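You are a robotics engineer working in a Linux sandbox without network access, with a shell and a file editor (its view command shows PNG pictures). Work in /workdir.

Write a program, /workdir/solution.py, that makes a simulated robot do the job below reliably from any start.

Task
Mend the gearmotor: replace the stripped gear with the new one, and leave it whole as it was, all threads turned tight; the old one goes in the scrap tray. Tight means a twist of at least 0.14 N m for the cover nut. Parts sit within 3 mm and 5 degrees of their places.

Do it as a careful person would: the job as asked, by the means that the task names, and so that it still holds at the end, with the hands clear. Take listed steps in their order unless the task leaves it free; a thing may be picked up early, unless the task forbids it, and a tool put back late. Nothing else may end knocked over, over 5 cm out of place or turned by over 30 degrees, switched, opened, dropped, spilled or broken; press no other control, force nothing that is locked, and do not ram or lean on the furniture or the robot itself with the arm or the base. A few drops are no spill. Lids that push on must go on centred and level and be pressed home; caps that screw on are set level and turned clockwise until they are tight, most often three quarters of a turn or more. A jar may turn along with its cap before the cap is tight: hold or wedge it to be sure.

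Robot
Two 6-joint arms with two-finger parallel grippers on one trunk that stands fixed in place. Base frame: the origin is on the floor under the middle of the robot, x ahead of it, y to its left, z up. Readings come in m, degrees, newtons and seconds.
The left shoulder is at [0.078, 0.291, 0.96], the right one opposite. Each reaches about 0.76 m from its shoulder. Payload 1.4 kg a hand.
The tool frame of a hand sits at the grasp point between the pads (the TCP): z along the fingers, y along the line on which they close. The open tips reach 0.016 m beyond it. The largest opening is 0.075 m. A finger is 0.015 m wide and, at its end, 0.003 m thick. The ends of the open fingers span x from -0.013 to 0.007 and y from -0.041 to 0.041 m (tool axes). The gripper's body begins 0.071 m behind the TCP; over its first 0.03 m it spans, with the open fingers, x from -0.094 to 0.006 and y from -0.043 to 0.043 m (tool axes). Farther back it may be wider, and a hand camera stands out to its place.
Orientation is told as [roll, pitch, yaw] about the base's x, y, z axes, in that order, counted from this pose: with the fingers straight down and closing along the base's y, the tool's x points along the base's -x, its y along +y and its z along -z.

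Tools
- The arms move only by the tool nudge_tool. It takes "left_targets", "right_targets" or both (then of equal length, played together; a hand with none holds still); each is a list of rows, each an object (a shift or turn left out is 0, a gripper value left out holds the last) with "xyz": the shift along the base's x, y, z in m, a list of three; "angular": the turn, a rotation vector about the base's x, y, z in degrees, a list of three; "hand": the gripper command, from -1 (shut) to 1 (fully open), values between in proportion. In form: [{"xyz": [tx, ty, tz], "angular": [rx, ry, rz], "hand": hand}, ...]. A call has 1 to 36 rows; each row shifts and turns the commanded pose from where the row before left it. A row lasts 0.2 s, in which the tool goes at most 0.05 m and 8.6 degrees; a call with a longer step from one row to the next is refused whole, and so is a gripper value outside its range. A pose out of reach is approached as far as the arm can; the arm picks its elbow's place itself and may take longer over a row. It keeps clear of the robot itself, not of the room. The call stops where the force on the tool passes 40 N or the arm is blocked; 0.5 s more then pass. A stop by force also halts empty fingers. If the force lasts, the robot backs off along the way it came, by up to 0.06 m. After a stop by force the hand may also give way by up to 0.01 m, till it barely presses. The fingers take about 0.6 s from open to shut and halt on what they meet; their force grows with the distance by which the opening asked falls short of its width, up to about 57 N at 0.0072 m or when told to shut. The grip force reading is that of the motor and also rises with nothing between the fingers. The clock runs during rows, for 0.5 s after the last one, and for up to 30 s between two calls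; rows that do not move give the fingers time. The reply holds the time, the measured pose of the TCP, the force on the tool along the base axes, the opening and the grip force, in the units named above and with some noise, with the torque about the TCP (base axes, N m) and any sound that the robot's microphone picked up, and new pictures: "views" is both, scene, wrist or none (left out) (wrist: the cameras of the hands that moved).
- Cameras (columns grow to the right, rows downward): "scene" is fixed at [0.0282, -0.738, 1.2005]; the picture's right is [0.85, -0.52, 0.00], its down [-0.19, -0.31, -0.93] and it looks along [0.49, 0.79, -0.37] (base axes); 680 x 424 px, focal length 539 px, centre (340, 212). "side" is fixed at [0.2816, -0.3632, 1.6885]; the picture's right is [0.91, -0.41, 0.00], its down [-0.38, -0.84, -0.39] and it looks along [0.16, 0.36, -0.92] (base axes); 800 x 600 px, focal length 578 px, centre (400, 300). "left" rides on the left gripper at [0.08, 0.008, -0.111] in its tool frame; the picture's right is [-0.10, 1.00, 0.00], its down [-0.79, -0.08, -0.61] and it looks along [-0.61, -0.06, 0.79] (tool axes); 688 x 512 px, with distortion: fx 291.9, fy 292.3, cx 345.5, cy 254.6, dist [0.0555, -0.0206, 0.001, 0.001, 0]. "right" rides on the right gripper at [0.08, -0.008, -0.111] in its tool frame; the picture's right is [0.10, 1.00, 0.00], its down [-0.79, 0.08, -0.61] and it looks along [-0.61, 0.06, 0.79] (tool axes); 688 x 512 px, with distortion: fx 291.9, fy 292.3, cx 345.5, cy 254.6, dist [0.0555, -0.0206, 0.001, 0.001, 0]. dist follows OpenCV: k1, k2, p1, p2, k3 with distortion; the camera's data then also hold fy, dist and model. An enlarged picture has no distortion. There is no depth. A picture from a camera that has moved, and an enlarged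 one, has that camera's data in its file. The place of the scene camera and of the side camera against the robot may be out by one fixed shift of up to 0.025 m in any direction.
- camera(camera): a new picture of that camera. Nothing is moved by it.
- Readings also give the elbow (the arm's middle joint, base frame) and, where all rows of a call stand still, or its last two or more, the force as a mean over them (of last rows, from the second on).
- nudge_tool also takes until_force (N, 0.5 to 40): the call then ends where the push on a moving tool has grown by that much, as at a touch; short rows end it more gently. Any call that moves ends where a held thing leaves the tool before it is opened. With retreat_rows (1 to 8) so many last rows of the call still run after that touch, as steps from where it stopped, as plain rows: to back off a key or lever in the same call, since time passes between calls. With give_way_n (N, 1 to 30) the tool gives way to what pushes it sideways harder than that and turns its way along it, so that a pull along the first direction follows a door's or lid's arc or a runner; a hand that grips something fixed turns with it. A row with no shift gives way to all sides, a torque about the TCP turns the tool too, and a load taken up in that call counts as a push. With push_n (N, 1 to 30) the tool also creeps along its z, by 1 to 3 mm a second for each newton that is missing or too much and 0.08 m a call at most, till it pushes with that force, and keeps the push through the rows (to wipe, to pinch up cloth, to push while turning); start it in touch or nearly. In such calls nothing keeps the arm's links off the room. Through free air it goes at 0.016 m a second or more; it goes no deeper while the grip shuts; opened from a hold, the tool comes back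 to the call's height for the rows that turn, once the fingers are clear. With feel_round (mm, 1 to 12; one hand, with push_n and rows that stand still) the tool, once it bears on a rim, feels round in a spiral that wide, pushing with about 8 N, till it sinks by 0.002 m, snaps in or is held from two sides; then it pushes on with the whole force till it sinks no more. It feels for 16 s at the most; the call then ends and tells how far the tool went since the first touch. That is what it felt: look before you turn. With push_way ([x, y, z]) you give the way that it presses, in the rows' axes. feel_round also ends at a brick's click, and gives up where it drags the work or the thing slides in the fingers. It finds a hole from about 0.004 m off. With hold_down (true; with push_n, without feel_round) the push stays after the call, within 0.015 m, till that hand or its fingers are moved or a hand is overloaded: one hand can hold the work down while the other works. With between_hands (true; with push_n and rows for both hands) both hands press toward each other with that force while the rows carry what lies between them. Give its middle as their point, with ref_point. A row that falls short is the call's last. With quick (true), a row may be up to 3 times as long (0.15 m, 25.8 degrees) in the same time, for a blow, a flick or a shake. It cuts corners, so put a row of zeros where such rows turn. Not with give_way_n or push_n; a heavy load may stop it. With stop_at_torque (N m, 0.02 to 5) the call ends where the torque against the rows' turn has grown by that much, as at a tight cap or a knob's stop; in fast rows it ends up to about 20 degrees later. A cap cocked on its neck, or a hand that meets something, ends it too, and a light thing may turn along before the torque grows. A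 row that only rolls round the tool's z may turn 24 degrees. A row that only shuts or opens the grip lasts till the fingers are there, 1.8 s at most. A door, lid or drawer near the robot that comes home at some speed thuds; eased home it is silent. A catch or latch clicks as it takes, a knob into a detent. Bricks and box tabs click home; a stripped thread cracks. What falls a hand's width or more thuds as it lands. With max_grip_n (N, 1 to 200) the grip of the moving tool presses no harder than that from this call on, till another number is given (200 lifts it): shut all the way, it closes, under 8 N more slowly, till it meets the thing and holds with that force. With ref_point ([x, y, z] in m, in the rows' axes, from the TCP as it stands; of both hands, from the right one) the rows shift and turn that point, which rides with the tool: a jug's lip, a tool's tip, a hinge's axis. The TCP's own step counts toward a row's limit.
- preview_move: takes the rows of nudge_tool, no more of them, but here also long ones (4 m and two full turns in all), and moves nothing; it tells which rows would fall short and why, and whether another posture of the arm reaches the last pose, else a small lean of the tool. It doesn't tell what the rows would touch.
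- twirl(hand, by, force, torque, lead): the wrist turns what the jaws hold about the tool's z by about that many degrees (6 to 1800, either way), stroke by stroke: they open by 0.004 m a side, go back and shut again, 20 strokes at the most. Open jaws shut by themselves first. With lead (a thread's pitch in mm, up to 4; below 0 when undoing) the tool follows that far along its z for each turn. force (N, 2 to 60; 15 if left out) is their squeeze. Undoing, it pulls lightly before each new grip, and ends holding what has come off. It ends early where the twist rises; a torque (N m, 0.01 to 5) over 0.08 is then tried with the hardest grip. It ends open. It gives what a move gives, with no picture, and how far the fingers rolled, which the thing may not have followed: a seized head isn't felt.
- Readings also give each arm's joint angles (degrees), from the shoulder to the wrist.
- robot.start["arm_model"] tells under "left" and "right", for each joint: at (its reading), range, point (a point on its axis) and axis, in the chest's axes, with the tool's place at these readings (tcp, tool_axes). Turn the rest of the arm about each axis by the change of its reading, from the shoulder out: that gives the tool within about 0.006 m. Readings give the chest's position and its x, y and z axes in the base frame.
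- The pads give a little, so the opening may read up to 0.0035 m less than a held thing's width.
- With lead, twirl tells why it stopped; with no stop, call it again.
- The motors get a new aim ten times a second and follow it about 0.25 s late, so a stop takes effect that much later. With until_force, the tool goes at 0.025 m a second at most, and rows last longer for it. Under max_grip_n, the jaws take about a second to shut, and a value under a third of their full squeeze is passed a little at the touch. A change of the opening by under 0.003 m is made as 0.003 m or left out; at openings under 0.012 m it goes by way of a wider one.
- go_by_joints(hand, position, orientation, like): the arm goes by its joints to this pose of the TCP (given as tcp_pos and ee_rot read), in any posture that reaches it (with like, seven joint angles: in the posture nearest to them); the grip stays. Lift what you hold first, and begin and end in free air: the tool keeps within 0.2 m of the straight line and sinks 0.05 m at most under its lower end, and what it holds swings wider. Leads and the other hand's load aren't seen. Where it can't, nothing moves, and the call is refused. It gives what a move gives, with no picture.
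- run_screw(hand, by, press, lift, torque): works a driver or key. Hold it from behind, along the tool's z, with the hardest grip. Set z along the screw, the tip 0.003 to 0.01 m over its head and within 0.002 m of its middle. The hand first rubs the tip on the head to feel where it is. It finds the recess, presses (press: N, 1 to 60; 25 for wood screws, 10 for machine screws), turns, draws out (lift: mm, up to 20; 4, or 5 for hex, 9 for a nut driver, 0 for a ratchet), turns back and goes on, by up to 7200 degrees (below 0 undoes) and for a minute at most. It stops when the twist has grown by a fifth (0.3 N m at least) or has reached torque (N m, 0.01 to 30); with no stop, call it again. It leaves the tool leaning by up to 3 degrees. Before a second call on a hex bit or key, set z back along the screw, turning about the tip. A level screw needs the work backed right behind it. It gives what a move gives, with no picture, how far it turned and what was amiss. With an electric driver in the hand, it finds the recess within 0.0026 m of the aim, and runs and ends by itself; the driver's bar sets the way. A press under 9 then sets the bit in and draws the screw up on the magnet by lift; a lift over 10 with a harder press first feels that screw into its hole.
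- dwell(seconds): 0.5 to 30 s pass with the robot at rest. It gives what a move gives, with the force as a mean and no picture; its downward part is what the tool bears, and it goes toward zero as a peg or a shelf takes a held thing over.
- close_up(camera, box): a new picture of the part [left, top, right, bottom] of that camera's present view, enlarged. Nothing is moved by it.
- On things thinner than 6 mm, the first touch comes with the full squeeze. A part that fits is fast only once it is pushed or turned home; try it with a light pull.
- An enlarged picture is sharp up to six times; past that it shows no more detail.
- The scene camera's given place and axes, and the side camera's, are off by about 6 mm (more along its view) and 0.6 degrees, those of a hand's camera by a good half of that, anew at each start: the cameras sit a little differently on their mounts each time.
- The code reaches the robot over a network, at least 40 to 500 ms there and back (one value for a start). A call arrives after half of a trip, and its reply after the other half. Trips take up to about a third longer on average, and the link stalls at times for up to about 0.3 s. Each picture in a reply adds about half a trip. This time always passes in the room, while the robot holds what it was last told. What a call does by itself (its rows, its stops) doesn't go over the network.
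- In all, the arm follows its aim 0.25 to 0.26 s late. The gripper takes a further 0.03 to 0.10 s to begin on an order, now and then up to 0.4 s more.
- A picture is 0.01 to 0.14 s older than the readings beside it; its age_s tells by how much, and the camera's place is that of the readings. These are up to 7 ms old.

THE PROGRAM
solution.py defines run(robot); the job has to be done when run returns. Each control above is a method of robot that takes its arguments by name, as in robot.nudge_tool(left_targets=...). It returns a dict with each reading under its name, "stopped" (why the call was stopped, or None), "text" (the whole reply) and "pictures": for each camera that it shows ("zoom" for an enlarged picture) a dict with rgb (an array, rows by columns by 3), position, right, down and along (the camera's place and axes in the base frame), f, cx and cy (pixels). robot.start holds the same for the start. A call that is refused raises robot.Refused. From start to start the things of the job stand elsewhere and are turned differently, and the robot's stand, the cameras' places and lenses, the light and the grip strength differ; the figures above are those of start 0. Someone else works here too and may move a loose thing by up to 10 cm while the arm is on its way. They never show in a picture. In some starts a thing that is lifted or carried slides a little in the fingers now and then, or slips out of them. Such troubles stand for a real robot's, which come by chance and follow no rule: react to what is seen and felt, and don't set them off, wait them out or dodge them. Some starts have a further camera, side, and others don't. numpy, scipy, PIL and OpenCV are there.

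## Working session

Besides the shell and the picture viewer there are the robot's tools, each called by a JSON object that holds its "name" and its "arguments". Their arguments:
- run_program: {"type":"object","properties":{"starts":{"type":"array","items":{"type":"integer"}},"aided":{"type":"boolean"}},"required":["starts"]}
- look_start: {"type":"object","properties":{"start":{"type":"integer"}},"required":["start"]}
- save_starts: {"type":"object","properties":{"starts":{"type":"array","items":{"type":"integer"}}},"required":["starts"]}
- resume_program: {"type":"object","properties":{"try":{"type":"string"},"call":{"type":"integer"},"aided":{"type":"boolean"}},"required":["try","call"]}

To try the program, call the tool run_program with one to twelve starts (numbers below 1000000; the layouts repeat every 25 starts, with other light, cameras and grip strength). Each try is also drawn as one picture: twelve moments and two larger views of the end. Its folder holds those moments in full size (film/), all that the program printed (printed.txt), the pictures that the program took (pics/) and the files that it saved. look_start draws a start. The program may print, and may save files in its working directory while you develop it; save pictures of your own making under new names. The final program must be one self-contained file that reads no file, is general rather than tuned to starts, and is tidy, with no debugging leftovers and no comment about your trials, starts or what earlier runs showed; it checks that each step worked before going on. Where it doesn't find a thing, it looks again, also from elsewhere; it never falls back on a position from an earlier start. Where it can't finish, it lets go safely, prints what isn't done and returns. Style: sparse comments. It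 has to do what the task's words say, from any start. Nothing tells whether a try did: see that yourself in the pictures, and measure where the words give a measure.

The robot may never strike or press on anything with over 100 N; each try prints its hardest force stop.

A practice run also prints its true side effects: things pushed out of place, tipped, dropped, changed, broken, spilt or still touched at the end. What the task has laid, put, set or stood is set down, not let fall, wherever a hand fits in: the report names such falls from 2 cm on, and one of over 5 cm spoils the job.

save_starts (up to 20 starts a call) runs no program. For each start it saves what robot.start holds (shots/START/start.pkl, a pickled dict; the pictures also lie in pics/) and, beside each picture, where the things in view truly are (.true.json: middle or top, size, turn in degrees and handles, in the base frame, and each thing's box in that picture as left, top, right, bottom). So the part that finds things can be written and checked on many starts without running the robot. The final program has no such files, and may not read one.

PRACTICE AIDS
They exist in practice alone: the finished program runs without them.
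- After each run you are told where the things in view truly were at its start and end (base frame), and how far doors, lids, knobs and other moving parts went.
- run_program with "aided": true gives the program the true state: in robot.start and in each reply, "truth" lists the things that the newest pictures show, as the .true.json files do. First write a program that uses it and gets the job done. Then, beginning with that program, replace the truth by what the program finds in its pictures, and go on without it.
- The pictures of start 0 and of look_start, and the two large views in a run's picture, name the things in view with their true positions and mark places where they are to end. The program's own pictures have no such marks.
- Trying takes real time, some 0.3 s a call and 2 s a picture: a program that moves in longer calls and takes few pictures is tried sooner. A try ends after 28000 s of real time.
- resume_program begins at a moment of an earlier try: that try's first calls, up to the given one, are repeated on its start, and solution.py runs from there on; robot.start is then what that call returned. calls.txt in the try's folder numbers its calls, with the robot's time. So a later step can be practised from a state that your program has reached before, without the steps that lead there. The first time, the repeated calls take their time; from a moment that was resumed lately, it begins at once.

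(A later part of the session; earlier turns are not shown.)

```bash
cd /workdir; for s in 0 16 14 6; do echo == $s; cut -c1-260 runs/029_start$s/printed.txt | head -60; done
```

```text
== 0
   choose first nut l0:0.50 l10:1.65 l20:1.45 l30:1.15 l40:0.90
   choose second nut l30:0.35 l40:0.40 r20:0.55 r30:0.70 r40:0.55
   fix right True  0.87 maha 2.7 dtool [-1.26 -0.24 -2.96] [-0.56  0.49 -0.19] [34. 38. 79. 29. 89.  2.]
['stopped', 'text', 'taken', 'pictures']
  16.6 high1 True q [ 27.5  55.9  43.5  68.  119.  -74.7] lag [-0.1  0.9 -0.8  0.3  0.3 -0.1] err [ 0.1  0.4  0.4  0.4 -0.  -0.3] dtool [-5.5 -2.2 -7.6] moved [-1.1 -0.4  0.6 -0.1  0.1  0.2] F [-5.3 -1.8 -0.3]
  18.6   rest True q [ 27.5  56.6  42.8  68.5 119.  -74.7] lag [-0.   0.2 -0.1 -0.2  0.2 -0.1] err [ 0.1  0.1  0.1 -0.2  0.  -0.4] dtool [-0.8  0.4 -1.6] moved [-0.6 -0.8 -0.4 -0.1  0.   0.1] F [-4.2 -1.3 -0.8]
  22.0 low 1 True q [39.4 56.5 43.4 68.3 60.  78.6] lag [ 0.1  0.7 -1.5  0.7 -0.2  0.2] err [-0.   0.2  0.  -0.4  0.1 -0.1] dtool [ 0.8  1.1 -3. ] moved [-0.  -0.9  0.4  0.  -0.  -0.2] F [-2.7 -2.4 -0.5]
  24.0   rest True q [39.4 56.4 43.6 68.3 60.1 78.6] lag [ 0.2  0.8 -1.7  0.7 -0.3  0.2] err [-0.   0.2  0.  -0.5  0.1 -0. ] dtool [ 1.3  1.4 -2.5] moved [ 0.7 -0.8  0.2 -0.1 -0.  -0.1] F [-1.9 -1.8 -0.6]
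  26.5 mid 1 True q [33.5 36.9 80.5 27.2 89.4  1.8] lag [-0.2 -0.5 -0.1 -0.1  0.3 -0. ] err [ 0.4 -0.1  0.2 -0.1 -0.3  0.1] dtool [-2.3  2.1 -0.3] moved [ 0.1 -0.9  0.1 -0.   0.   0. ] F [ 0.5  0.1 -0.4]
  29.0 low 1 True q [39.3 55.7 45.3 67.4 60.5 78.5] lag [ 0.3  1.5 -3.4  1.6 -0.6  0.3] err [-0.   0.  -0.1 -0.6  0.1 -0.1] dtool [2.6 2.7 0.1] moved [ 1.5  1.8 -0.3 -0.1  0.2  0.4] F [-2.3 -2.2 -1.3]
  31.1   rest True q [39.3 55.7 44.7 67.5 60.5 78.4] lag [ 0.3  1.5 -2.8  1.5 -0.6  0.3] err [-0.   0.2  0.  -0.5  0.1 -0.1] dtool [ 1.2  1.4 -2.5] moved [ 0.2 -0.8  0.3 -0.1  0.  -0.1] F [-1.5 -3.  -1.1]
  34.4 high1 True q [ 27.6  56.   44.8  67.3 119.  -74.5] lag [-0.2  0.9 -2.1  1.   0.3 -0.3] err [ 0.1  0.2  0.2 -0.1 -0.  -0.4] dtool [-2.2 -0.3 -4.3] moved [ 0.8 -2.2 -0.3 -0.1  0.1  0.3] F [-3.6 -0.6 -1. ]
  36.5   rest True q [ 27.6  55.8  45.   67.1 119.  -74.5] lag [-0.2  1.  -2.2  1.2  0.2 -0.3] err [ 0.1  0.1  0.1 -0.2 -0.  -0.4] dtool [-0.4  0.7 -1.8] moved [-0.4 -1.1 -0.4 -0.   0.   0.1] F [-3.1 -0.7 -1. ]
  39.0 mid 1 True q [33.5 36.6 79.1 27.1 89.2  1.8] lag [ 0.1 -0.2  1.3 -0.  -0.   0.3] err [ 0.   0.1  0.7  0.3 -0.1 -0. ] dtool [-3.9 -2.8 -5.4] moved [ 0.3 -5.2 -2.6  0.9  0.1  0. ] F [1.9 1.  0.2]
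  41.5 high1 True q [ 27.6  55.6  45.2  67.1 118.9 -74.5] lag [-0.2  1.2 -2.5  1.2  0.3 -0.4] err [ 0.1  0.1  0.2 -0.1 -0.  -0.3] dtool [-1.7  0.1 -3. ] moved [-0.3 -0.6 -0.6 -0.1 -0.1  0.1] F [-4.5 -1.2 -0.2]
  43.6   rest True q [ 27.6  55.5  44.8  67.1 119.  -74.4] lag [-0.2  1.3 -2.1  1.2  0.3 -0.4] err [ 0.1  0.1  0.1 -0.2  0.  -0.4] dtool [-0.5  0.7 -1.7] moved [-0.4 -1.  -0.4 -0.1  0.   0.1] F [-2.9 -1.  -0.9]
  46.9 low 1 True q [39.3 56.3 44.1 67.9 60.3 78. ] lag [ 0.2  1.  -2.2  1.1 -0.4  0.8] err [ 0.1  0.  -0.1 -0.7  0.1 -0.4] dtool [1.6 3.6 0.3] moved [ 2.2  1.8 -0.2 -0.2  0.1  0.4] F [-3.3 -2.8 -1.5]
  49.0   rest True q [39.2 56.3 43.5 67.9 60.4 78. ] lag [ 0.3  0.9 -1.6  1.1 -0.5  0.7] err [-0.   0.2 -0.  -0.4  0.1 -0.1] dtool [ 1.1  1.5 -2. ] moved [ 0.4 -0.7 -0.  -0.1 -0.  -0.1] F [-1.9 -1.8 -0.4]
  51.5 mid 1 True q [33.5 36.8 80.8 27.2 89.4  2.2] lag [-0.2 -0.5 -0.3 -0.1  0.3 -0.5] err [ 0.4 -0.1  0.2  0.1 -0.4  0.1] dtool [-2.   1.2 -0.2] moved [-0.4 -0.7 -0.2 -0.  -0.  -0. ] F [ 1.3 -0.8  0.3]
  54.0 low 1 True q [39.4 56.4 44.3 67.9 60.  78.5] lag [ 0.1  0.8 -2.4  1.1 -0.1  0.2] err [-0.  -0.1 -0.2 -0.7  0.1 -0.1] dtool [3.5 3.1 2.6] moved [ 3.   4.3 -0.9 -0.3  0.3  0.7] F [-2.1 -2.6 -1.6]
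  56.0   rest True q [39.4 56.6 42.9 68.4 60.  78.5] lag [ 0.1  0.6 -1.   0.6 -0.1  0.3] err [-0.   0.2  0.  -0.4  0.1 -0. ] dtool [ 1.   1.  -2.4] moved [ 0.3 -0.7  0.1 -0.1 -0.1 -0. ] F [-0.4 -1.2  0.3]
  59.3 high1 True q [ 27.5  55.7  43.2  68.  119.  -74.9] lag [-0.1  1.1 -0.5  0.3  0.2  0. ] err [ 0.1  0.4  0.4  0.3 -0.1 -0.4] dtool [-4.9 -2.  -6.9] moved [ 0.3 -0.8 -0.6 -0.   0.1  0.2] F [-4.7 -2.  -1.1]
  61.4   rest True q [ 27.5  55.7  42.8  68.2 119.  -74.8] lag [-0.1  1.1 -0.1  0.1  0.3 -0.1] err [ 0.   0.   0.1 -0.1 -0.  -0.5] dtool [-0.7  0.1 -1.1] moved [-0.7 -1.1 -0.6 -0.1  0.1  0.1] F [-4.  -0.6  0.4]
  63.9 mid 1 True q [33.3 36.6 79.3 27.7 89.8  1.7] lag [ 0.3 -0.2  1.1 -0.6 -0.6  0.4] err [ 0.1 -0.1  0.1  0.1 -0.2 -0. ] dtool [-0.7 -0.6 -0.4] moved [-0.2 -2.  -0.9  0.2  0.  -0. ] F [2.4 1.  0.6]
  67.6 high0 True q [ 27.6  56.5  43.3  68.1 119.2 -74.6] lag [-0.2  0.3 -0.5  0.2  0.1 -0.3] err [ 0.   0.   0.1 -0.2 -0.  -0.4] dtool [-0.2  0.1 -0.8] moved [-1.1 -0.3 -1.5 -0.1 -0.2 -0. ] F [-4.2 -2.1 -1.5]
  69.7   rest True q [ 27.5  56.5  42.8  68.2 119.2 -74.5] lag [-0.1  0.3 -0.1  0.1  0.  -0.3] err [ 0.1  0.1  0.1 -0.1 -0.  -0.4] dtool [-0.9  0.3 -1.6] moved [-0.4 -0.7 -0.4 -0.  -0.   0.1] F [-1.1  0.   0.5]
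  75.8 low 0 True q [39.5 56.4 43.6 68.4 60.1 78.6] lag [-0.   0.8 -1.7  0.6 -0.3  0.2] err [-0.   0.2  0.  -0.4  0.1 -0. ] dtool [ 1.   1.2 -2.3] moved [ 0.4 -0.6  0.  -0.1 -0.1 -0.1] F [-2.  -2.3 -0.3]
  77.9   rest True q [39.5 56.5 43.4 68.5 60.1 78.6] lag [-0.   0.7 -1.5  0.5 -0.3  0.2] err [-0.   0.2  0.  -0.4  0.1 -0. ] dtool [ 1.1  1.2 -2.5] moved [ 0.3 -0.7  0.  -0.1 -0.1 -0.1] F [-1.4 -2.  -0.8]
  81.6 mid 0 True q [33.6 36.4 80.9 27.  89.5  2.3] lag [-0.2 -0.1 -0.4  0.1  0.2 -0.5] err [ 0.3  0.1 -0.1  0.2 -0.3  0.1] dtool [-1.7  1.8 -0.3] moved [-0.2 -0.7 -0.  -0.  -0.1 -0. ] F [0.6 1.3 1.1]
  85.3 low 0 True q [39.5 56.2 44.2 67.7 60.2 78.4] lag [-0.   1.1 -2.3  1.3 -0.3  0.4] err [-0.   0.2  0.  -0.5  0.1 -0.1] dtool [ 1.4  1.3 -2.5] moved [ 0.3 -0.5  0.2 -0.  -0.  -0.1] F [-1.7 -2.6 -0.3]
  87.4   rest True q [39.6 56.3 44.  67.9 60.2 78.4] lag [-0.   1.  -2.1  1.1 -0.3  0.4] err [-0.   0.2  0.  -0.5  0.1 -0.1] dtool [ 1.4  1.2 -2.6] moved [ 0.3 -0.5  0.3 -0.1 -0.  -0.1] F [-1.2 -1.6 -0.2]
  93.5 high0 True q [ 27.6  55.9  44.6  67.3 119.  -74.6] lag [-0.1  1.  -1.9  1.   0.2 -0.2] err [ 0.1 -0.1 -0.  -0.3  0.  -0.5] dtool [0.8 1.5 1.1] moved [-2.4  1.7 -1.  -0.2 -0.1 -0.5] F [-4.9 -1.2 -1.1]
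  95.6   rest True q [ 27.5  55.9  43.8  67.5 119.1 -74.8] lag [-0.1  0.9 -1.1  0.8  0.2 -0. ] err [ 0.1  0.1  0.1 -0.2 -0.  -0.3] dtool [-0.8  0.6 -1.6] moved [-0.2 -0.8 -0.2 -0.1 -0.   0.1] F [-1.1  0.3 -0.9]
  99.3 mid 0 True q [33.5 36.5 80.8 27.2 89.3  1.7] lag [ 0.2 -0.1 -0.4 -0.1 -0.1  0.4] err [ 0.2 -0.1  0.2  0.  -0.3  0. ] dtool [-1.  -0.  -0.1] moved [ 0.3 -0.5  0.2  0.  -0.  -0.1] F [-0.2 -0.5 -0.5]



....................................................................................................................................................................................................................................................................
== 16
   choose first nut r0:-0.25 r20:0.85 r30:0.80 r40:0.70
   choose second nut r0:2.00 r10:1.65 r20:1.40 r30:1.15 r40:0.90
   fix right True  0.89 maha 1.9 dtool [-0.39 -1.36 -2.23] [-0.26  0.1  -0.21] [16. 44. 66. 47. 91.  0.]
['stopped', 'text', 'taken', 'pictures']
  11.7 high1 True q [ 13.2  56.7  40.9  75.5 110.6 -82. ] lag [-0.1  0.6 -1.2  0.5  0.4 -0.1] err [ 0.  -0.3 -0.   0.4 -0.2 -0.5] dtool [-0.8 -0.7  3.2] moved [-1.   1.  -0.8 -0.2 -0.3 -0.3] F [-4.7 -0.8 -1.3]
  13.1   rest True q [ 13.2  56.6  40.7  75.3 110.8 -81.9] lag [-0.1  0.7 -1.   0.7  0.3 -0.1] err [ 0.  -0.3  0.   0.4 -0.2 -0.6] dtool [-1.3 -1.1  2.9] moved [-0.3  0.4 -0.3 -0.  -0.  -0. ] F [-1.3  0.3 -0.2]
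  15.9 low 1 True q [17.8 59.3 37.1 78.8 72.1 81.5] lag [ 0.3 -0.5 -0.3 -0.5 -0.4  0.5] err [-0.   0.2  0.3  0.4  0.3  0. ] dtool [-3.7 -0.1 -4. ] moved [-0.4 -1.5  0.2  0.1 -0.2 -0.2] F [ 1.1  0.  -0.5]
  17.3   rest True q [17.7 59.5 36.6 78.9 72.1 81.4] lag [ 0.3 -0.6  0.2 -0.6 -0.4  0.5] err [0.  0.  0.2 0.3 0.3 0.1] dtool [-2.4  0.8 -1.4] moved [ 0.2 -0.5 -0.8 -0.  -0.   0.1] F [-1.5 -1.1 -0.4]
  19.1 mid 1 True q [15.5 44.3 63.1 48.1 91.   0. ] lag [ 0.  -0.4  1.3 -0.5  0.2 -0.3] err [ 0.3  0.2  0.1 -0.2 -0.1  0.1] dtool [-0.9  2.4 -1.9] moved [ 0.1 -0.8 -0.2  0.1  0.   0.1] F [2.7 1.5 0.3]
  20.9 low 1 True q [17.8 58.8 38.2 77.8 72.1 81.6] lag [ 0.3  0.1 -1.4  0.5 -0.4  0.4] err [-0.   0.3  0.4  0.5  0.3  0. ] dtool [-5.1 -0.4 -5.2] moved [-0.1 -0.9 -0.2  0.1 -0.2 -0.2] F [4.2 0.6 0.2]
  22.3   rest True q [17.7 58.8 38.7 77.9 72.2 81.6] lag [ 0.3  0.1 -1.9  0.4 -0.5  0.4] err [0.  0.1 0.1 0.2 0.3 0. ] dtool [-1.8  0.8 -1.3] moved [ 0.5 -0.2 -0.4  0.  -0.   0. ] F [-1.5 -1.2 -0.9]
  24.9 high1 True q [ 13.1  57.1  41.   75.7 110.6 -81.9] lag [-0.   0.2 -1.2  0.2  0.5 -0.2] err [ 0.  -0.1  0.1  0.6 -0.2 -0.6] dtool [-2.6 -1.5  0.7] moved [-0.2  0.1 -0.1 -0.1 -0.   0. ] F [-4.  -1.2 -1.6]
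  26.3   rest True q [ 13.1  57.5  39.8  75.9 110.6 -81.9] lag [-0.  -0.2 -0.1  0.1  0.4 -0.2] err [-0.  -0.2  0.   0.5 -0.3 -0.6] dtool [-1.6 -1.4  2.2] moved [-0.2 -0.1 -0.1 -0.1 -0.  -0. ] F [ 0.5  0.4 -0.1]
  28.3 mid 1 True q [15.4 44.4 63.6 48.2 90.9 -0.4] lag [ 0.4 -0.6  0.9 -0.6 -0.2  0.4] err [ 0.2  0.2  0.1 -0.2 -0.2  0.2] dtool [-0.6  1.7 -2.1] moved [ 1.1 -1.3 -0.2  0.2  0.1  0. ] F [ 2.4  1.2 -0.4]
  30.4 high1 True q [ 13.3  57.3  40.7  76.  110.6 -81.9] lag [-0.2  0.  -0.9 -0.   0.5 -0.2] err [-0.  -0.2  0.   0.3 -0.3 -0.6] dtool [-0.6 -1.8  1.9] moved [-1.  -0.2 -0.4 -0.1 -0.2 -0.2] F [ 0.9  0.3 -0.8]
  31.8   rest True q [ 13.2  57.4  40.5  75.7 110.6 -81.9] lag [-0.1 -0.1 -0.8  0.2  0.5 -0.2] err [-0.  -0.2  0.   0.4 -0.3 -0.6] dtool [-1.3 -1.3  2.1] moved [-0.4 -0.2  0.1 -0.1  0.  -0. ] F [ 0.5 -1.1  0.2]
  34.4 low 1 True q [17.7 57.5 39.8 76.9 72.2 81.3] lag [ 0.4  1.3 -3.   1.3 -0.5  0.7] err [0.  0.1 0.2 0.2 0.3 0. ] dtool [-2.5  0.8 -2.2] moved [ 0.7  0.2 -1.1  0.   0.1  0.1] F [-2.9 -2.2 -2. ]
  35.8   rest True q [17.7 57.8 38.3 77.1 72.2 81.2] lag [ 0.4  1.1 -1.4  1.1 -0.6  0.7] err [-0.   0.   0.1  0.2  0.3  0.1] dtool [-2.   0.6 -0.8] moved [ 0.4 -0.5 -0.5  0.  -0.1  0. ] F [-2.  -1.3  0.5]
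  37.6 mid 1 True q [15.6 44.  64.3 47.9 90.9 -0.3] lag [-0.  -0.2  0.1 -0.3  0.3  0. ] err [ 0.3  0.1  0.1 -0.2 -0.2  0.2] dtool [-0.8  2.2 -1.5] moved [ 0.2 -0.2 -0.4  0.  -0.   0. ] F [2.7 1.5 1.1]
  39.5 low 1 True q [17.7 57.9 39.  77.3 72.2 81.5] lag [ 0.4  0.9 -2.2  1.  -0.5  0.5] err [-0.   0.1  0.2  0.2  0.3 -0. ] dtool [-2.4  0.5 -2. ] moved [ 0.8  0.9 -0.9 -0.   0.1  0.2] F [-3.  -1.9 -0.5]
  41.0   rest True q [17.7 58.3 37.2 77.6 72.2 81.5] lag [ 0.4  0.6 -0.4  0.7 -0.6  0.5] err [-0.  -0.   0.1  0.3  0.3  0. ] dtool [-2.3  0.5 -0.7] moved [ 0.3 -0.4 -1.   0.  -0.  -0. ] F [-1.1 -1.1 -0.5]
  43.6 high1 True q [ 13.2  56.4  42.1  74.8 110.8 -81.9] lag [-0.1  0.9 -2.3  1.2  0.3 -0.2] err [ 0.  -0.3 -0.   0.4 -0.2 -0.6] dtool [-0.7 -0.9  2.9] moved [-0.4  0.5 -0.1 -0.1 -0.1 -0.1] F [-3.2 -0.7 -0.5]
  45.0   rest True q [ 13.2  56.4  41.9  74.8 110.7 -81.8] lag [-0.1  0.9 -2.2  1.2  0.3 -0.2] err [ 0.  -0.3  0.   0.4 -0.2 -0.6] dtool [-0.9 -1.   2.7] moved [-0.3  0.1 -0.2 -0.1 -0.  -0.1] F [-2.3 -0.3 -1.4]
  46.8 mid 1 True q [15.5 44.3 64.1 48.1 91.1 -0.5] lag [ 0.3 -0.5  0.3 -0.4 -0.4  0.5] err [ 0.2  0.1  0.1 -0.2 -0.2  0.1] dtool [-0.2  0.8 -1.5] moved [ 0.7 -0.4 -0.3 -0.1 -0.   0. ] F [ 1.4 -0.5 -0.8]
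  50.1 high0 True q [ 13.2  56.4  41.   75.1 110.8 -81.9] lag [-0.1  0.9 -1.2  0.8  0.3 -0.2] err [ 0.  -0.3 -0.   0.4 -0.2 -0.5] dtool [-1.  -0.9  2.8] moved [-0.3 -0.   0.  -0.1 -0.1 -0. ] F [-1.3 -0.4 -0.3]
  51.5   rest True q [ 13.2  56.4  40.9  75.2 110.9 -81.9] lag [-0.1  0.9 -1.1  0.8  0.2 -0.2] err [ 0.  -0.3  0.   0.4 -0.2 -0.5] dtool [-1.1 -1.   2.8] moved [-0.4  0.2 -0.  -0.  -0.1 -0. ] F [-1.2 -0.3 -0.5]
  57.0 low 0 True q [17.8 56.9 40.  76.5 72.  81.4] lag [ 0.3  1.9 -3.2  1.7 -0.3  0.5] err [ 0.  -0.   0.1  0.2  0.3  0. ] dtool [-1.6  0.9  0. ] moved [ 0.4  0.1 -0.7  0.  -0.  -0. ] F [-3.3 -2.3 -0.4]
  58.4   rest True q [17.8 57.  39.9 76.6 72.  81.4] lag [ 0.3  1.9 -3.1  1.7 -0.3  0.5] err [ 0.  -0.   0.1  0.2  0.3  0. ] dtool [-1.6  0.9 -0. ] moved [ 0.3 -0.  -0.7  0.  -0.  -0. ] F [-4.1 -1.2 -0.6]
  61.8 mid 0 True q [15.6 44.  64.7 47.8 90.9 -0.1] lag [-0.1 -0.2 -0.3 -0.1  0.3 -0.2] err [ 0.4  0.1  0.1 -0.2 -0.3  0.2] dtool [-0.7  2.6 -0.9] moved [ 0.5 -0.2 -0.1 -0.1 -0.1  0. ] F [-1.1  0.2 -0.6]
  65.2 low 0 True q [17.7 58.2 38.1 77.5 72.1 81.3] lag [ 0.4  0.7 -1.3  0.8 -0.4  0.7] err [-0.   0.   0.1  0.2  0.3  0. ] dtool [-1.9  0.7 -0.7] moved [ 0.2 -0.4 -0.6 -0.   0.   0. ] F [-2.2 -1.1 -1.1]
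  66.6   rest True q [17.7 58.  38.4 77.2 72.1 81.3] lag [ 0.4  0.8 -1.6  1.1 -0.4  0.7] err [-0.   0.   0.1  0.2  0.3  0.1] dtool [-2.   0.7 -0.7] moved [ 0.3 -0.5 -0.6 -0.  -0.1 -0. ] F [-3.3 -0.1 -1.3]
  72.2 high0 True q [ 13.2  56.6  41.1  74.9 110.7 -82. ] lag [-0.   0.7 -1.4  1.1  0.4 -0.1] err [-0.  -0.3  0.   0.4 -0.3 -0.6] dtool [-1.1 -1.2  2.9] moved [-0.5  0.2 -0.2 -0.  -0.1 -0. ] F [-2.8 -0.3 -0.4]
  73.6   rest True q [ 13.2  56.7  41.   75.  110.6 -82. ] lag [-0.1  0.7 -1.3  1.   0.5 -0.1] err [ 0.  -0.3  0.   0.4 -0.2 -0.6] dtool [-1.1 -1.1  2.6] moved [-0.5  0.  -0.2 -0.1 -0.1 -0. ] F [-1.8 -0.5 -0.6]
  76.9 mid 0 True q [15.6 44.5 63.9 47.9 90.9 -0.4] lag [ 0.2 -0.7  0.5 -0.3 -0.2  0.4] err [ 0.1  0.1  0.1 -0.2 -0.2  0.1] dtool [ 0.1  0.4 -1.3] moved [ 0.4 -0.  -0.1 -0.1 -0.1  0. ] F [ 2.1  0.1 -0.4]



....................................................................................................................................................................................................................................................................
== 14
   choose first nut l0:0.05 l10:1.65 l20:1.25 l30:1.00 l40:0.75
   choose second nut l20:0.60 l30:0.70 l40:0.55 r40:0.05
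   fix left True  0.86 maha 2.6 dtool [-1.95  0.25 -2.34] [-0.    0.26  0.1 ] [-25.  37.  82.  36.  90.  -3.]
['stopped', 'text', 'taken', 'pictures']
  15.4 high1 True q [-31.1  56.6  42.7  77.2 120.3 -79. ] lag [-0.2  0.2  0.7 -0.1  0.2 -0.3] err [-0.   0.1  0.1  0.1 -0.1  0.3] dtool [-2.3  0.1 -2.1] moved [ 1.9 -2.2  1.1  0.   0.2  0.6] F [ 2.7 -2.1  0.7]
  17.4   rest True q [-31.1  56.5  43.6  77.  120.3 -79. ] lag [-0.2  0.3 -0.1  0.1  0.2 -0.3] err [-0.  -0.1 -0.  -0.1 -0.1  0.2] dtool [-0.2 -0.9  1.2] moved [ 0.4  1.   0.6 -0.1 -0.   0.1] F [-1.2  0.   0.2]
  20.5 low 1 True q [-19.4  58.2  40.9  79.4  61.6  74. ] lag [ 0.1 -0.7  1.3 -1.6 -0.5  0.2] err [-0.  -0.9 -0.8 -1.4  0.   0.4] dtool [11.5 -3.4 13.9] moved [ 1.4  3.1 -0.1 -0.4  0.3  0.9] F [-1.6  0.  -0.3]
  22.4   rest True q [-19.4  58.2  40.7  78.9  61.4  74. ] lag [ 0.1 -0.7  1.5 -1.2 -0.3  0.2] err [ 0.  -0.1  0.   0.2  0.2  0.3] dtool [-0.7  1.1  0.1] moved [-1.5  0.4  0.1 -0.1 -0.1 -0.1] F [ 1.5 -0.9  0.3]
  24.8 mid 1 True q [-25.3  36.6  82.4  34.1  90.6  -2.4] lag [-0.1 -0.5 -0.7  1.4  0.4 -0.3] err [ 0.1 -0.   1.7  0.3  0.  -0.1] dtool [-9.4  4.7 -9.5] moved [-0.7 -4.2 -3.9  1.4 -0.2 -0.1] F [ 0.8 -0.9 -0.3]
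  27.1 low 1 True q [-19.4  58.   41.2  79.2  61.2  74.2] lag [ 0.1 -0.5  1.  -1.5 -0.1  0. ] err [ 0.  -0.7 -0.7 -1.3  0.1  0.4] dtool [10.5 -2.3 11. ] moved [ 1.   1.4  0.3 -0.1  0.2  0.7] F [ 3.3 -0.2  0.7]
  29.0   rest True q [-19.4  58.   41.5  78.5  61.2  74.2] lag [ 0.1 -0.5  0.7 -0.7 -0.1  0. ] err [ 0.  -0.1  0.   0.2  0.2  0.3] dtool [-0.9  1.   0.1] moved [-1.6  0.5  0.2 -0.  -0.1 -0.1] F [ 3.1 -1.5  0.1]
  32.1 high1 True q [-31.2  56.3  43.2  76.7 120.3 -79.2] lag [-0.1  0.5  0.3  0.3  0.1 -0.1] err [-0.1 -0.1 -0.1 -0.2 -0.1  0.2] dtool [ 0.1 -2.2  1.8] moved [-0.1  0.8  0.  -0.1 -0.1  0. ] F [-0.9  0.3  0.6]
  34.0   rest True q [-31.2  56.5  43.   76.9 120.3 -79.2] lag [-0.1  0.4  0.4  0.2  0.2 -0.2] err [-0.1 -0.1 -0.  -0.1 -0.1  0.2] dtool [-0.8 -1.6  1.4] moved [ 0.3  0.6  0.4 -0.2 -0.   0. ] F [ 2.  -1.   0.9]
  36.4 mid 1 True q [-25.2  36.5  81.7  35.5  91.   -2.5] lag [ 0.2 -0.4  0.  -0.1 -0.5  0.2] err [-0.1 -0.3  0.7 -0.7 -0.1  0.1] dtool [-1.  -0.9 -0.2] moved [-0.4  0.3 -0.2 -0.  -0.1  0. ] F [1.  0.3 0.6]
  38.7 high1 True q [-31.   56.5  42.7  77.2 120.  -78.8] lag [-0.3  0.4  0.8 -0.1  0.5 -0.6] err [-0.1 -0.2 -0.1 -0.3 -0.   0.2] dtool [ 0.8 -1.9  2.4] moved [-0.4  1.5  0.3 -0.2 -0.1 -0.2] F [-2.7  1.4 -1.6]
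  40.6   rest True q [-31.1  56.5  42.5  77.1 120.  -78.9] lag [-0.3  0.4  1.  -0.1  0.4 -0.5] err [-0.1 -0.1 -0.  -0.1 -0.   0.2] dtool [-0.7 -1.3  1. ] moved [ 0.4  0.6  0.6 -0.1 -0.1  0.1] F [ 2.1 -1.   1.4]
  43.8 low 1 True q [-19.4  59.   39.6  80.3  61.7  74. ] lag [ 0.1 -1.4  2.6 -2.6 -0.5  0.2] err [ 0.  -0.8 -0.8 -1.5  0.   0.4] dtool [11.9 -3.3 13. ] moved [ 1.   2.   0.6 -0.2  0.3  0.8] F [-1.7 -0.1  0. ]
  45.7   rest True q [-19.4  58.8  39.9  79.4  61.7  73.9] lag [ 0.2 -1.3  2.3 -1.7 -0.5  0.3] err [ 0.  -0.1  0.   0.2  0.3  0.3] dtool [-0.9  1.5  0.1] moved [-1.7  0.1  0.2 -0.  -0.1 -0.1] F [ 2.7 -0.9  0.1]
  48.0 mid 1 True q [-25.1  36.3  83.   32.8  90.1  -2. ] lag [-0.3 -0.1 -1.3  2.6  0.9 -0.7] err [-0.  -0.2  1.8  1.1 -0.  -0. ] dtool [-12.7   5.3 -10.3] moved [-0.8 -2.2 -5.8  1.9 -0.2 -0.1] F [-2.   0.3 -0.8]
  50.3 low 1 True q [-19.4  58.1  41.2  79.4  61.4  74. ] lag [ 0.1 -0.6  1.  -1.7 -0.3  0.2] err [ 0.  -0.8 -0.8 -1.5  0.   0.4] dtool [12.3 -3.3 13.1] moved [ 2.3  3.2  0.2 -0.3  0.5  1.4] F [-2.5  0.6  0.5]
  52.2   rest True q [-19.4  57.7  41.4  78.   61.4  74.1] lag [ 0.1 -0.1  0.8 -0.2 -0.3  0.1] err [ 0.  -0.1  0.   0.1  0.2  0.3] dtool [-0.5  1.1  0.2] moved [-1.8  0.2  0.4 -0.1 -0.1 -0.1] F [ 1.9 -1.1  0.7]
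  55.3 high1 True q [-31.2  56.5  43.2  76.9 120.3 -79.3] lag [-0.2  0.4  0.3  0.2  0.2 -0.1] err [-0.  -0.2 -0.1 -0.3 -0.   0.2] dtool [ 0.9 -1.6  3.1] moved [-0.3  2.4  0.4 -0.2 -0.2 -0.3] F [-1.8  2.5 -0.5]
  57.3   rest True q [-31.2  56.5  42.8  76.9 120.3 -79.3] lag [-0.2  0.3  0.7  0.2  0.1 -0.1] err [-0.  -0.1 -0.  -0.1 -0.1  0.2] dtool [-0.3 -1.1  1.1] moved [ 0.7  0.7  0.6 -0.1 -0.1  0.1] F [ 1.1 -0.7  0.2]
  59.6 mid 1 True q [-25.1  36.8  81.4  36.1  90.5  -2.5] lag [ 0.  -0.6  0.3 -0.7 -0.   0.1] err [-0.1 -0.4  0.7 -0.7 -0.1  0.1] dtool [-1.  -0.8 -0.1] moved [-0.4  0.1 -0.2 -0.1 -0.1 -0. ] F [-0.8 -0.4 -0.3]
  63.1 high0 True q [-31.1  56.1  43.5  76.7 120.2 -78.8] lag [-0.2  0.8 -0.   0.4  0.3 -0.5] err [-0.  -0.1 -0.  -0.1 -0.1  0.2] dtool [-0.2 -1.1  1.2] moved [ 0.2  0.5  0.4 -0.1  0.   0. ] F [ 0.2 -0.3  0.9]
  65.1   rest True q [-31.1  56.2  43.3  76.9 120.2 -78.9] lag [-0.2  0.6  0.2  0.1  0.3 -0.5] err [-0.  -0.1 -0.  -0.2 -0.1  0.2] dtool [-0.2 -1.1  1.2] moved [ 0.4  0.5  0.4 -0.1 -0.1 -0. ] F [0.3 0.2 0.8]
  71.0 low 0 True q [-19.4  56.7  42.   77.1  61.5  73.9] lag [ 0.2  0.8  0.2  0.6 -0.4  0.3] err [0.  0.1 0.1 0.3 0.2 0.2] dtool [-2.1  1.5 -2.2] moved [-2.9 -1.7  0.9 -0.  -0.3 -0.6] F [1.  0.1 0.7]
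  73.0   rest True q [-19.4  56.9  42.1  77.4  61.4  74. ] lag [ 0.1  0.6  0.1  0.3 -0.3  0.2] err [ 0.  -0.   0.   0.1  0.2  0.2] dtool [-0.3  1.  -0. ] moved [-1.8  0.3  0.3 -0.1 -0.  -0.1] F [ 1.3 -0.2  0.4]
  76.5 mid 0 True q [-25.2  36.9  80.9  36.1  90.7  -2.4] lag [-0.2 -0.7  0.8 -0.6  0.3 -0.2] err [ 0.1 -0.3  0.7 -0.7 -0.   0. ] dtool [-0.3  0.7 -0.4] moved [-0.3  0.2 -0.4 -0.1 -0.1 -0. ] F [ 0.9 -0.4 -0.3]
  80.1 low 0 True q [-19.5  57.6  41.5  77.8  61.4  74. ] lag [ 0.2 -0.1  0.7 -0.  -0.3  0.2] err [0.  0.  0.1 0.2 0.3 0.3] dtool [-1.   1.6 -1. ] moved [-2.  -0.7 -0.1 -0.1 -0.2 -0.3] F [ 4.9 -1.8 -0.3]
  82.0   rest True q [-19.4  57.6  41.7  77.8  61.4  74.1] lag [ 0.1 -0.1  0.6 -0.  -0.3  0.1] err [ 0.  -0.1  0.   0.2  0.2  0.3] dtool [-0.7  1.  -0. ] moved [-1.8  0.5  0.4 -0.  -0.1 -0.1] F [ 2.  -0.9  0.4]
  87.9 high0 True q [-31.1  56.5  43.2  77.  120.2 -79. ] lag [-0.2  0.3  0.2  0.1  0.2 -0.3] err [-0.  -0.   0.1  0.  -0.1  0.2] dtool [-1.2 -0.2 -0.5] moved [ 0.8 -0.7  0.9 -0.   0.2  0.3] F [ 2.8 -0.3  1. ]
  89.8   rest True q [-31.1  56.6  43.4  77.1 120.2 -79.2] lag [-0.2  0.2  0.1 -0.   0.3 -0.2] err [-0.  -0.1 -0.  -0.1 -0.1  0.2] dtool [-0.1 -0.9  1.1] moved [ 0.3  0.6  0.6 -0.1 -0.   0. ] F [ 0.2  0.1 -0.1]
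  93.4 mid 0 True q [-25.2  36.9  81.   36.   91.   -2.8] lag [ 0.1 -0.7  0.7 -0.6 -0.5  0.4] err [-0.1 -0.3  0.7 -0.7 -0.1  0.1] dtool [-0.9 -0.9 -0.2] moved [-0.4  0.1 -0.3 -0.1 -0.1 -0. ] F [ 1.2 -1.5  0.5]



....................................................................................................................................................................................................................................................................
== 6
   choose first nut l0:0.40 l10:1.65 l20:1.40 l30:1.10 l40:0.85
   choose second nut l0:-0.10 l10:1.35 l20:1.15 l30:0.90 l40:0.75
   fix left True  0.85 maha 2.2 dtool [-0.83  0.43 -2.3 ] [0.03 0.21 0.3 ] [-21.  52.  52.  67.  92.  -5.]
['stopped', 'text', 'taken', 'pictures']
  15.6 high1 True q [ -19.9   53.4   47.9   82.4  100.8 -109.1] lag [-0.  -0.2  0.4 -0.2 -0.1 -0.2] err [-0.3 -0.1 -0.2 -0.3  0.   0.1] dtool [ 1.3 -3.5  1.8] moved [ 0.6  0.8  0.3 -0.1 -0.   0.1] F [-0.7  0.4  0. ]
  17.8   rest True q [ -19.9   53.5   47.8   82.5  100.8 -109.1] lag [-0.  -0.2  0.6 -0.2 -0.1 -0.2] err [-0.3 -0.1 -0.2 -0.3  0.   0.1] dtool [ 1.2 -3.5  1.7] moved [ 0.6  0.8  0.5 -0.  -0.   0. ] F [-1.8  0.8  0.7]
  21.7 low 1 True q [-22.   53.8  46.9  81.5  81.5  98.6] lag [-0.1  0.   0.4  0.3  0.   0.5] err [ 0.1 -0.1 -0.1 -0.1  0.2  0.1] dtool [1.7 1.1 1.4] moved [-1.2  0.4  0.2 -0.2 -0.1 -0.1] F [ 0.1  0.3 -0.4]
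  24.0   rest True q [-22.1  53.9  46.7  81.6  81.5  98.6] lag [-0.  -0.1  0.6  0.1  0.   0.4] err [ 0.1 -0.1 -0.1 -0.1  0.2  0.1] dtool [1.8 1.1 1.6] moved [-1.3  0.4  0.2 -0.2  0.  -0. ] F [ 0.2 -0.3 -0.9]
  27.1 mid 1 True q [-20.9  52.4  49.9  68.3  91.7  -4.8] lag [ 0.3 -0.9  1.2 -0.9  0.3 -0.2] err [-0.   0.2  0.1 -0.3 -0.1  0.1] dtool [ 0.1 -0.7 -2. ] moved [ 0.7 -0.7 -0.4 -0.   0.  -0.1] F [ 2.9 -0.1 -0.3]
  30.1 low 1 True q [-22.1  53.6  47.4  81.5  81.6  98.6] lag [ 0.   0.2 -0.1  0.3 -0.   0.4] err [ 0.1 -0.1 -0.1 -0.1  0.2  0.1] dtool [1.4 1.2 1.4] moved [-0.9  0.3  0.5 -0.2 -0.1 -0.1] F [ 0.2 -0.2  0.3]
  32.2   rest True q [-22.1  53.7  47.2  81.7  81.5  98.7] lag [0.  0.1 0.1 0.  0.1 0.4] err [ 0.1 -0.1 -0.1 -0.1  0.3  0. ] dtool [1.7 1.3 1.6] moved [-0.9  0.7  0.4 -0.1 -0.  -0. ] F [-0.4  0.3 -0.3]
  36.1 high1 True q [ -19.8   53.1   48.1   82.2  100.8 -109.2] lag [-0.1  0.1  0.2 -0.  -0.  -0.2] err [-0.3 -0.1 -0.2 -0.3  0.  -0. ] dtool [ 1.1 -3.3  1.5] moved [ 0.3  0.5  0.8 -0.1  0.   0. ] F [-1.2  1.   1.1]
  38.4   rest True q [ -19.8   53.2   48.1   82.3  100.8 -109.1] lag [-0.1  0.1  0.3 -0.  -0.  -0.2] err [-0.3 -0.1 -0.2 -0.3  0.  -0. ] dtool [ 1.  -3.3  1.5] moved [ 0.4  0.5  0.8 -0.1  0.   0. ] F [-1.8 -0.1 -0.5]
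  41.4 mid 1 True q [-20.7  52.3  50.2  67.9  91.9  -5. ] lag [-0.1 -0.4  0.4 -0.5 -0.4  0.3] err [ 0.   0.2  0.1 -0.2  0.1  0. ] dtool [ 0.4  0.4 -1.9] moved [-0.5 -0.4 -0.1  0.1 -0.   0. ] F [1.3 0.2 0.3]
  44.4 high1 True q [ -20.    53.2   47.9   82.3  100.9 -109.1] lag [ 0.1  0.   0.4 -0.1 -0.1 -0.2] err [-0.2 -0.1 -0.2 -0.2  0.1  0. ] dtool [ 1.1 -2.3  1.1] moved [ 0.2  1.   1.3 -0.1  0.1  0.1] F [ 2.2 -0.7  0.4]
  46.5   rest True q [ -19.9   53.3   47.8   82.4  100.8 -109. ] lag [-0.  -0.1  0.5 -0.2 -0.1 -0.3] err [-0.2 -0.1 -0.2 -0.3  0.   0. ] dtool [ 1.2 -2.9  1.4] moved [ 0.4  0.8  0.7 -0.1  0.1  0. ] F [-0.2  1.  -0.5]
  50.5 low 1 True q [-22.2  54.1  46.4  82.   81.7  98.7] lag [ 0.1 -0.2  0.9 -0.3 -0.1  0.3] err [ 0.1 -0.1 -0.1 -0.1  0.2  0.1] dtool [1.3 1.  1.3] moved [-1.4  0.3  0.6 -0.2 -0.1 -0.1] F [ 0.8 -0.3  0.3]
  52.6   rest True q [-22.1  54.   46.5  82.   81.6  98.8] lag [ 0.  -0.2  0.8 -0.2 -0.   0.3] err [ 0.1 -0.1 -0.1 -0.1  0.2  0.1] dtool [1.4 1.  1.5] moved [-1.2  0.7  0.6 -0.1 -0.1 -0.1] F [-0.6 -0.2  0.2]
  55.6 mid 1 True q [-20.7  52.2  50.3  67.9  91.7  -4.6] lag [ 0.1 -0.7  0.9 -0.5  0.3 -0.4] err [-0.2  0.2  0.1 -0.3 -0.2  0.1] dtool [-0.2 -2.1 -2. ] moved [-0.3 -0.4 -0.1 -0.  -0.1  0. ] F [ 0.8 -0.7 -0.5]
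  58.6 low 1 True q [-22.1  54.1  46.3  82.4  81.5  98.6] lag [ 0.  -0.3  1.  -0.6  0.   0.4] err [ 0.1 -0.1 -0.1 -0.1  0.3  0. ] dtool [1.7 1.2 1.5] moved [-1.2  0.4  0.4 -0.2 -0.  -0. ] F [-1.3  1.  -0.1]
  60.8   rest True q [-22.1  54.1  46.3  82.4  81.5  98.6] lag [ 0.  -0.3  1.  -0.6  0.   0.4] err [ 0.1 -0.1 -0.1 -0.1  0.3  0.1] dtool [1.8 1.2 1.5] moved [-1.1  0.4  0.4 -0.2 -0.  -0. ] F [-0.2  0.2  0. ]
  64.7 high1 True q [ -19.9   53.2   47.5   82.5  100.7 -108.9] lag [-0.1  0.   0.8 -0.3  0.  -0.4] err [-0.3 -0.1 -0.2 -0.2  0.   0. ] dtool [ 0.5 -3.4  1.3] moved [ 0.9  0.2  0.5 -0.1 -0.   0.1] F [ 1.1 -0.3  0.3]
  67.0   rest True q [ -19.9   53.2   47.8   82.4  100.7 -108.9] lag [-0.   0.1  0.6 -0.2  0.  -0.5] err [-0.3 -0.1 -0.2 -0.2  0.  -0. ] dtool [ 0.6 -3.2  1.6] moved [ 0.4  0.6  0.5 -0.1  0.1  0. ] F [-0.4  0.1  0.7]
  69.9 mid 1 True q [-20.7  52.5  49.6  68.   91.7  -5.1] lag [-0.2 -0.7  0.9 -0.6 -0.3  0.4] err [ 0.1  0.1  0.1 -0.3 -0.  -0. ] dtool [ 0.6  0.3 -1.6] moved [-0.1 -0.2 -0.4 -0.  -0.1 -0.1] F [ 1.4 -0.5  1.4]
  74.9 high0 True q [ -19.8   53.2   48.1   82.   100.7 -108.9] lag [-0.1  0.1  0.3  0.2 -0.  -0.5] err [-0.2 -0.1 -0.2 -0.3  0.1  0. ] dtool [ 1.3 -2.5  1.4] moved [ 0.7  0.5  0.8 -0.  -0.   0. ] F [ 0.4 -0.1 -0.1]
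  77.1   rest True q [ -19.8   53.2   48.1   82.   100.7 -108.9] lag [-0.1  0.1  0.3  0.2 -0.  -0.5] err [-0.2 -0.1 -0.2 -0.3  0.1  0. ] dtool [ 1.3 -2.5  1.4] moved [ 0.6  0.5  0.7 -0.1 -0.   0.1] F [-0.4  0.5  1.1]
  85.1 low 0 True q [-22.1  54.   46.7  82.1  81.5  98.7] lag [ 0.  -0.2  0.6 -0.4  0.   0.4] err [ 0.1 -0.1 -0.1 -0.1  0.2  0.1] dtool [1.5 0.7 1.8] moved [-0.9  1.1  0.2 -0.1  0.   0. ] F [-3.4  1.8  0. ]
  87.3   rest True q [-22.1  54.1  46.5  82.2  81.5  98.7] lag [ 0.  -0.3  0.8 -0.5  0.   0.3] err [ 0.1 -0.1 -0.1 -0.1  0.2  0.1] dtool [1.4 0.8 1.8] moved [-1.1  0.8  0.8 -0.1 -0.1  0. ] F [-0.3  0.1  0. ]
  92.2 mid 0 True q [-20.8  52.1  50.8  67.7  91.7  -4.7] lag [ 0.2 -0.5  0.4 -0.3  0.3 -0.3] err [-0.2  0.2  0.1 -0.3 -0.1  0. ] dtool [-0.2 -1.9 -1.8] moved [ 0.  -0.1 -0.6 -0.1 -0.1 -0. ] F [-2.3  1.3 -0.7]
  97.1 low 0 True q [-22.2  53.6  47.3  81.6  81.7  98.6] lag [ 0.1  0.2  0.   0.1 -0.1  0.5] err [ 0.1 -0.1 -0.1 -0.1  0.2  0. ] dtool [1.4 1.1 1.5] moved [-1.2  0.5  0.5 -0.2 -0.1 -0.1] F [ 2.7 -1.1 -0.2]
  99.4   rest True q [-22.2  53.5  47.5  81.5  81.7  98.6] lag [ 0.1  0.3 -0.2  0.3 -0.1  0.5] err [ 0.1 -0.1 -0.1 -0.1  0.2  0.1] dtool [1.5 1.  1.6] moved [-1.   0.5  0.3 -0.2 -0.1 -0.1] F [ 0.3 -0.9  1.1]
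 107.3 high0 True q [ -19.8   52.9   48.5   82.1  100.8 -109. ] lag [-0.1  0.3 -0.1  0.1 -0.  -0.3] err [-0.2 -0.1 -0.2 -0.3  0.  -0. ] dtool [ 1.3 -2.8  1.6] moved [ 0.3  0.4  0.4 -0.1  0.   0. ] F [-0.1  0.7 -0.6]
 109.5   rest True q [ -19.8   52.9   48.5   82.1  100.8 -109.1] lag [-0.1  0.3 -0.1  0.1 -0.  -0.3] err [-0.2 -0.1 -0.2 -0.3  0.  -0. ] dtool [ 1.4 -2.7  1.6] moved [ 0.3  0.5  0.5 -0.1  0.   0. ] F [-0.9 -0.5  0. ]
 114.5 mid 0 True q [-20.8  52.1  49.7  68.5  91.6  -5.3] lag [-0.1 -0.2  0.9 -1.1 -0.2  0.6] err [ 0.1  0.1  0.  -0.1  0.   0.1] dtool [ 0.6  0.6 -0.8] moved [-0.  -0.1 -0.1 -0.  -0.1 -0.1] F [-0.4 -0.3  0.2]



....................................................................................................................................................................................................................................................................
```

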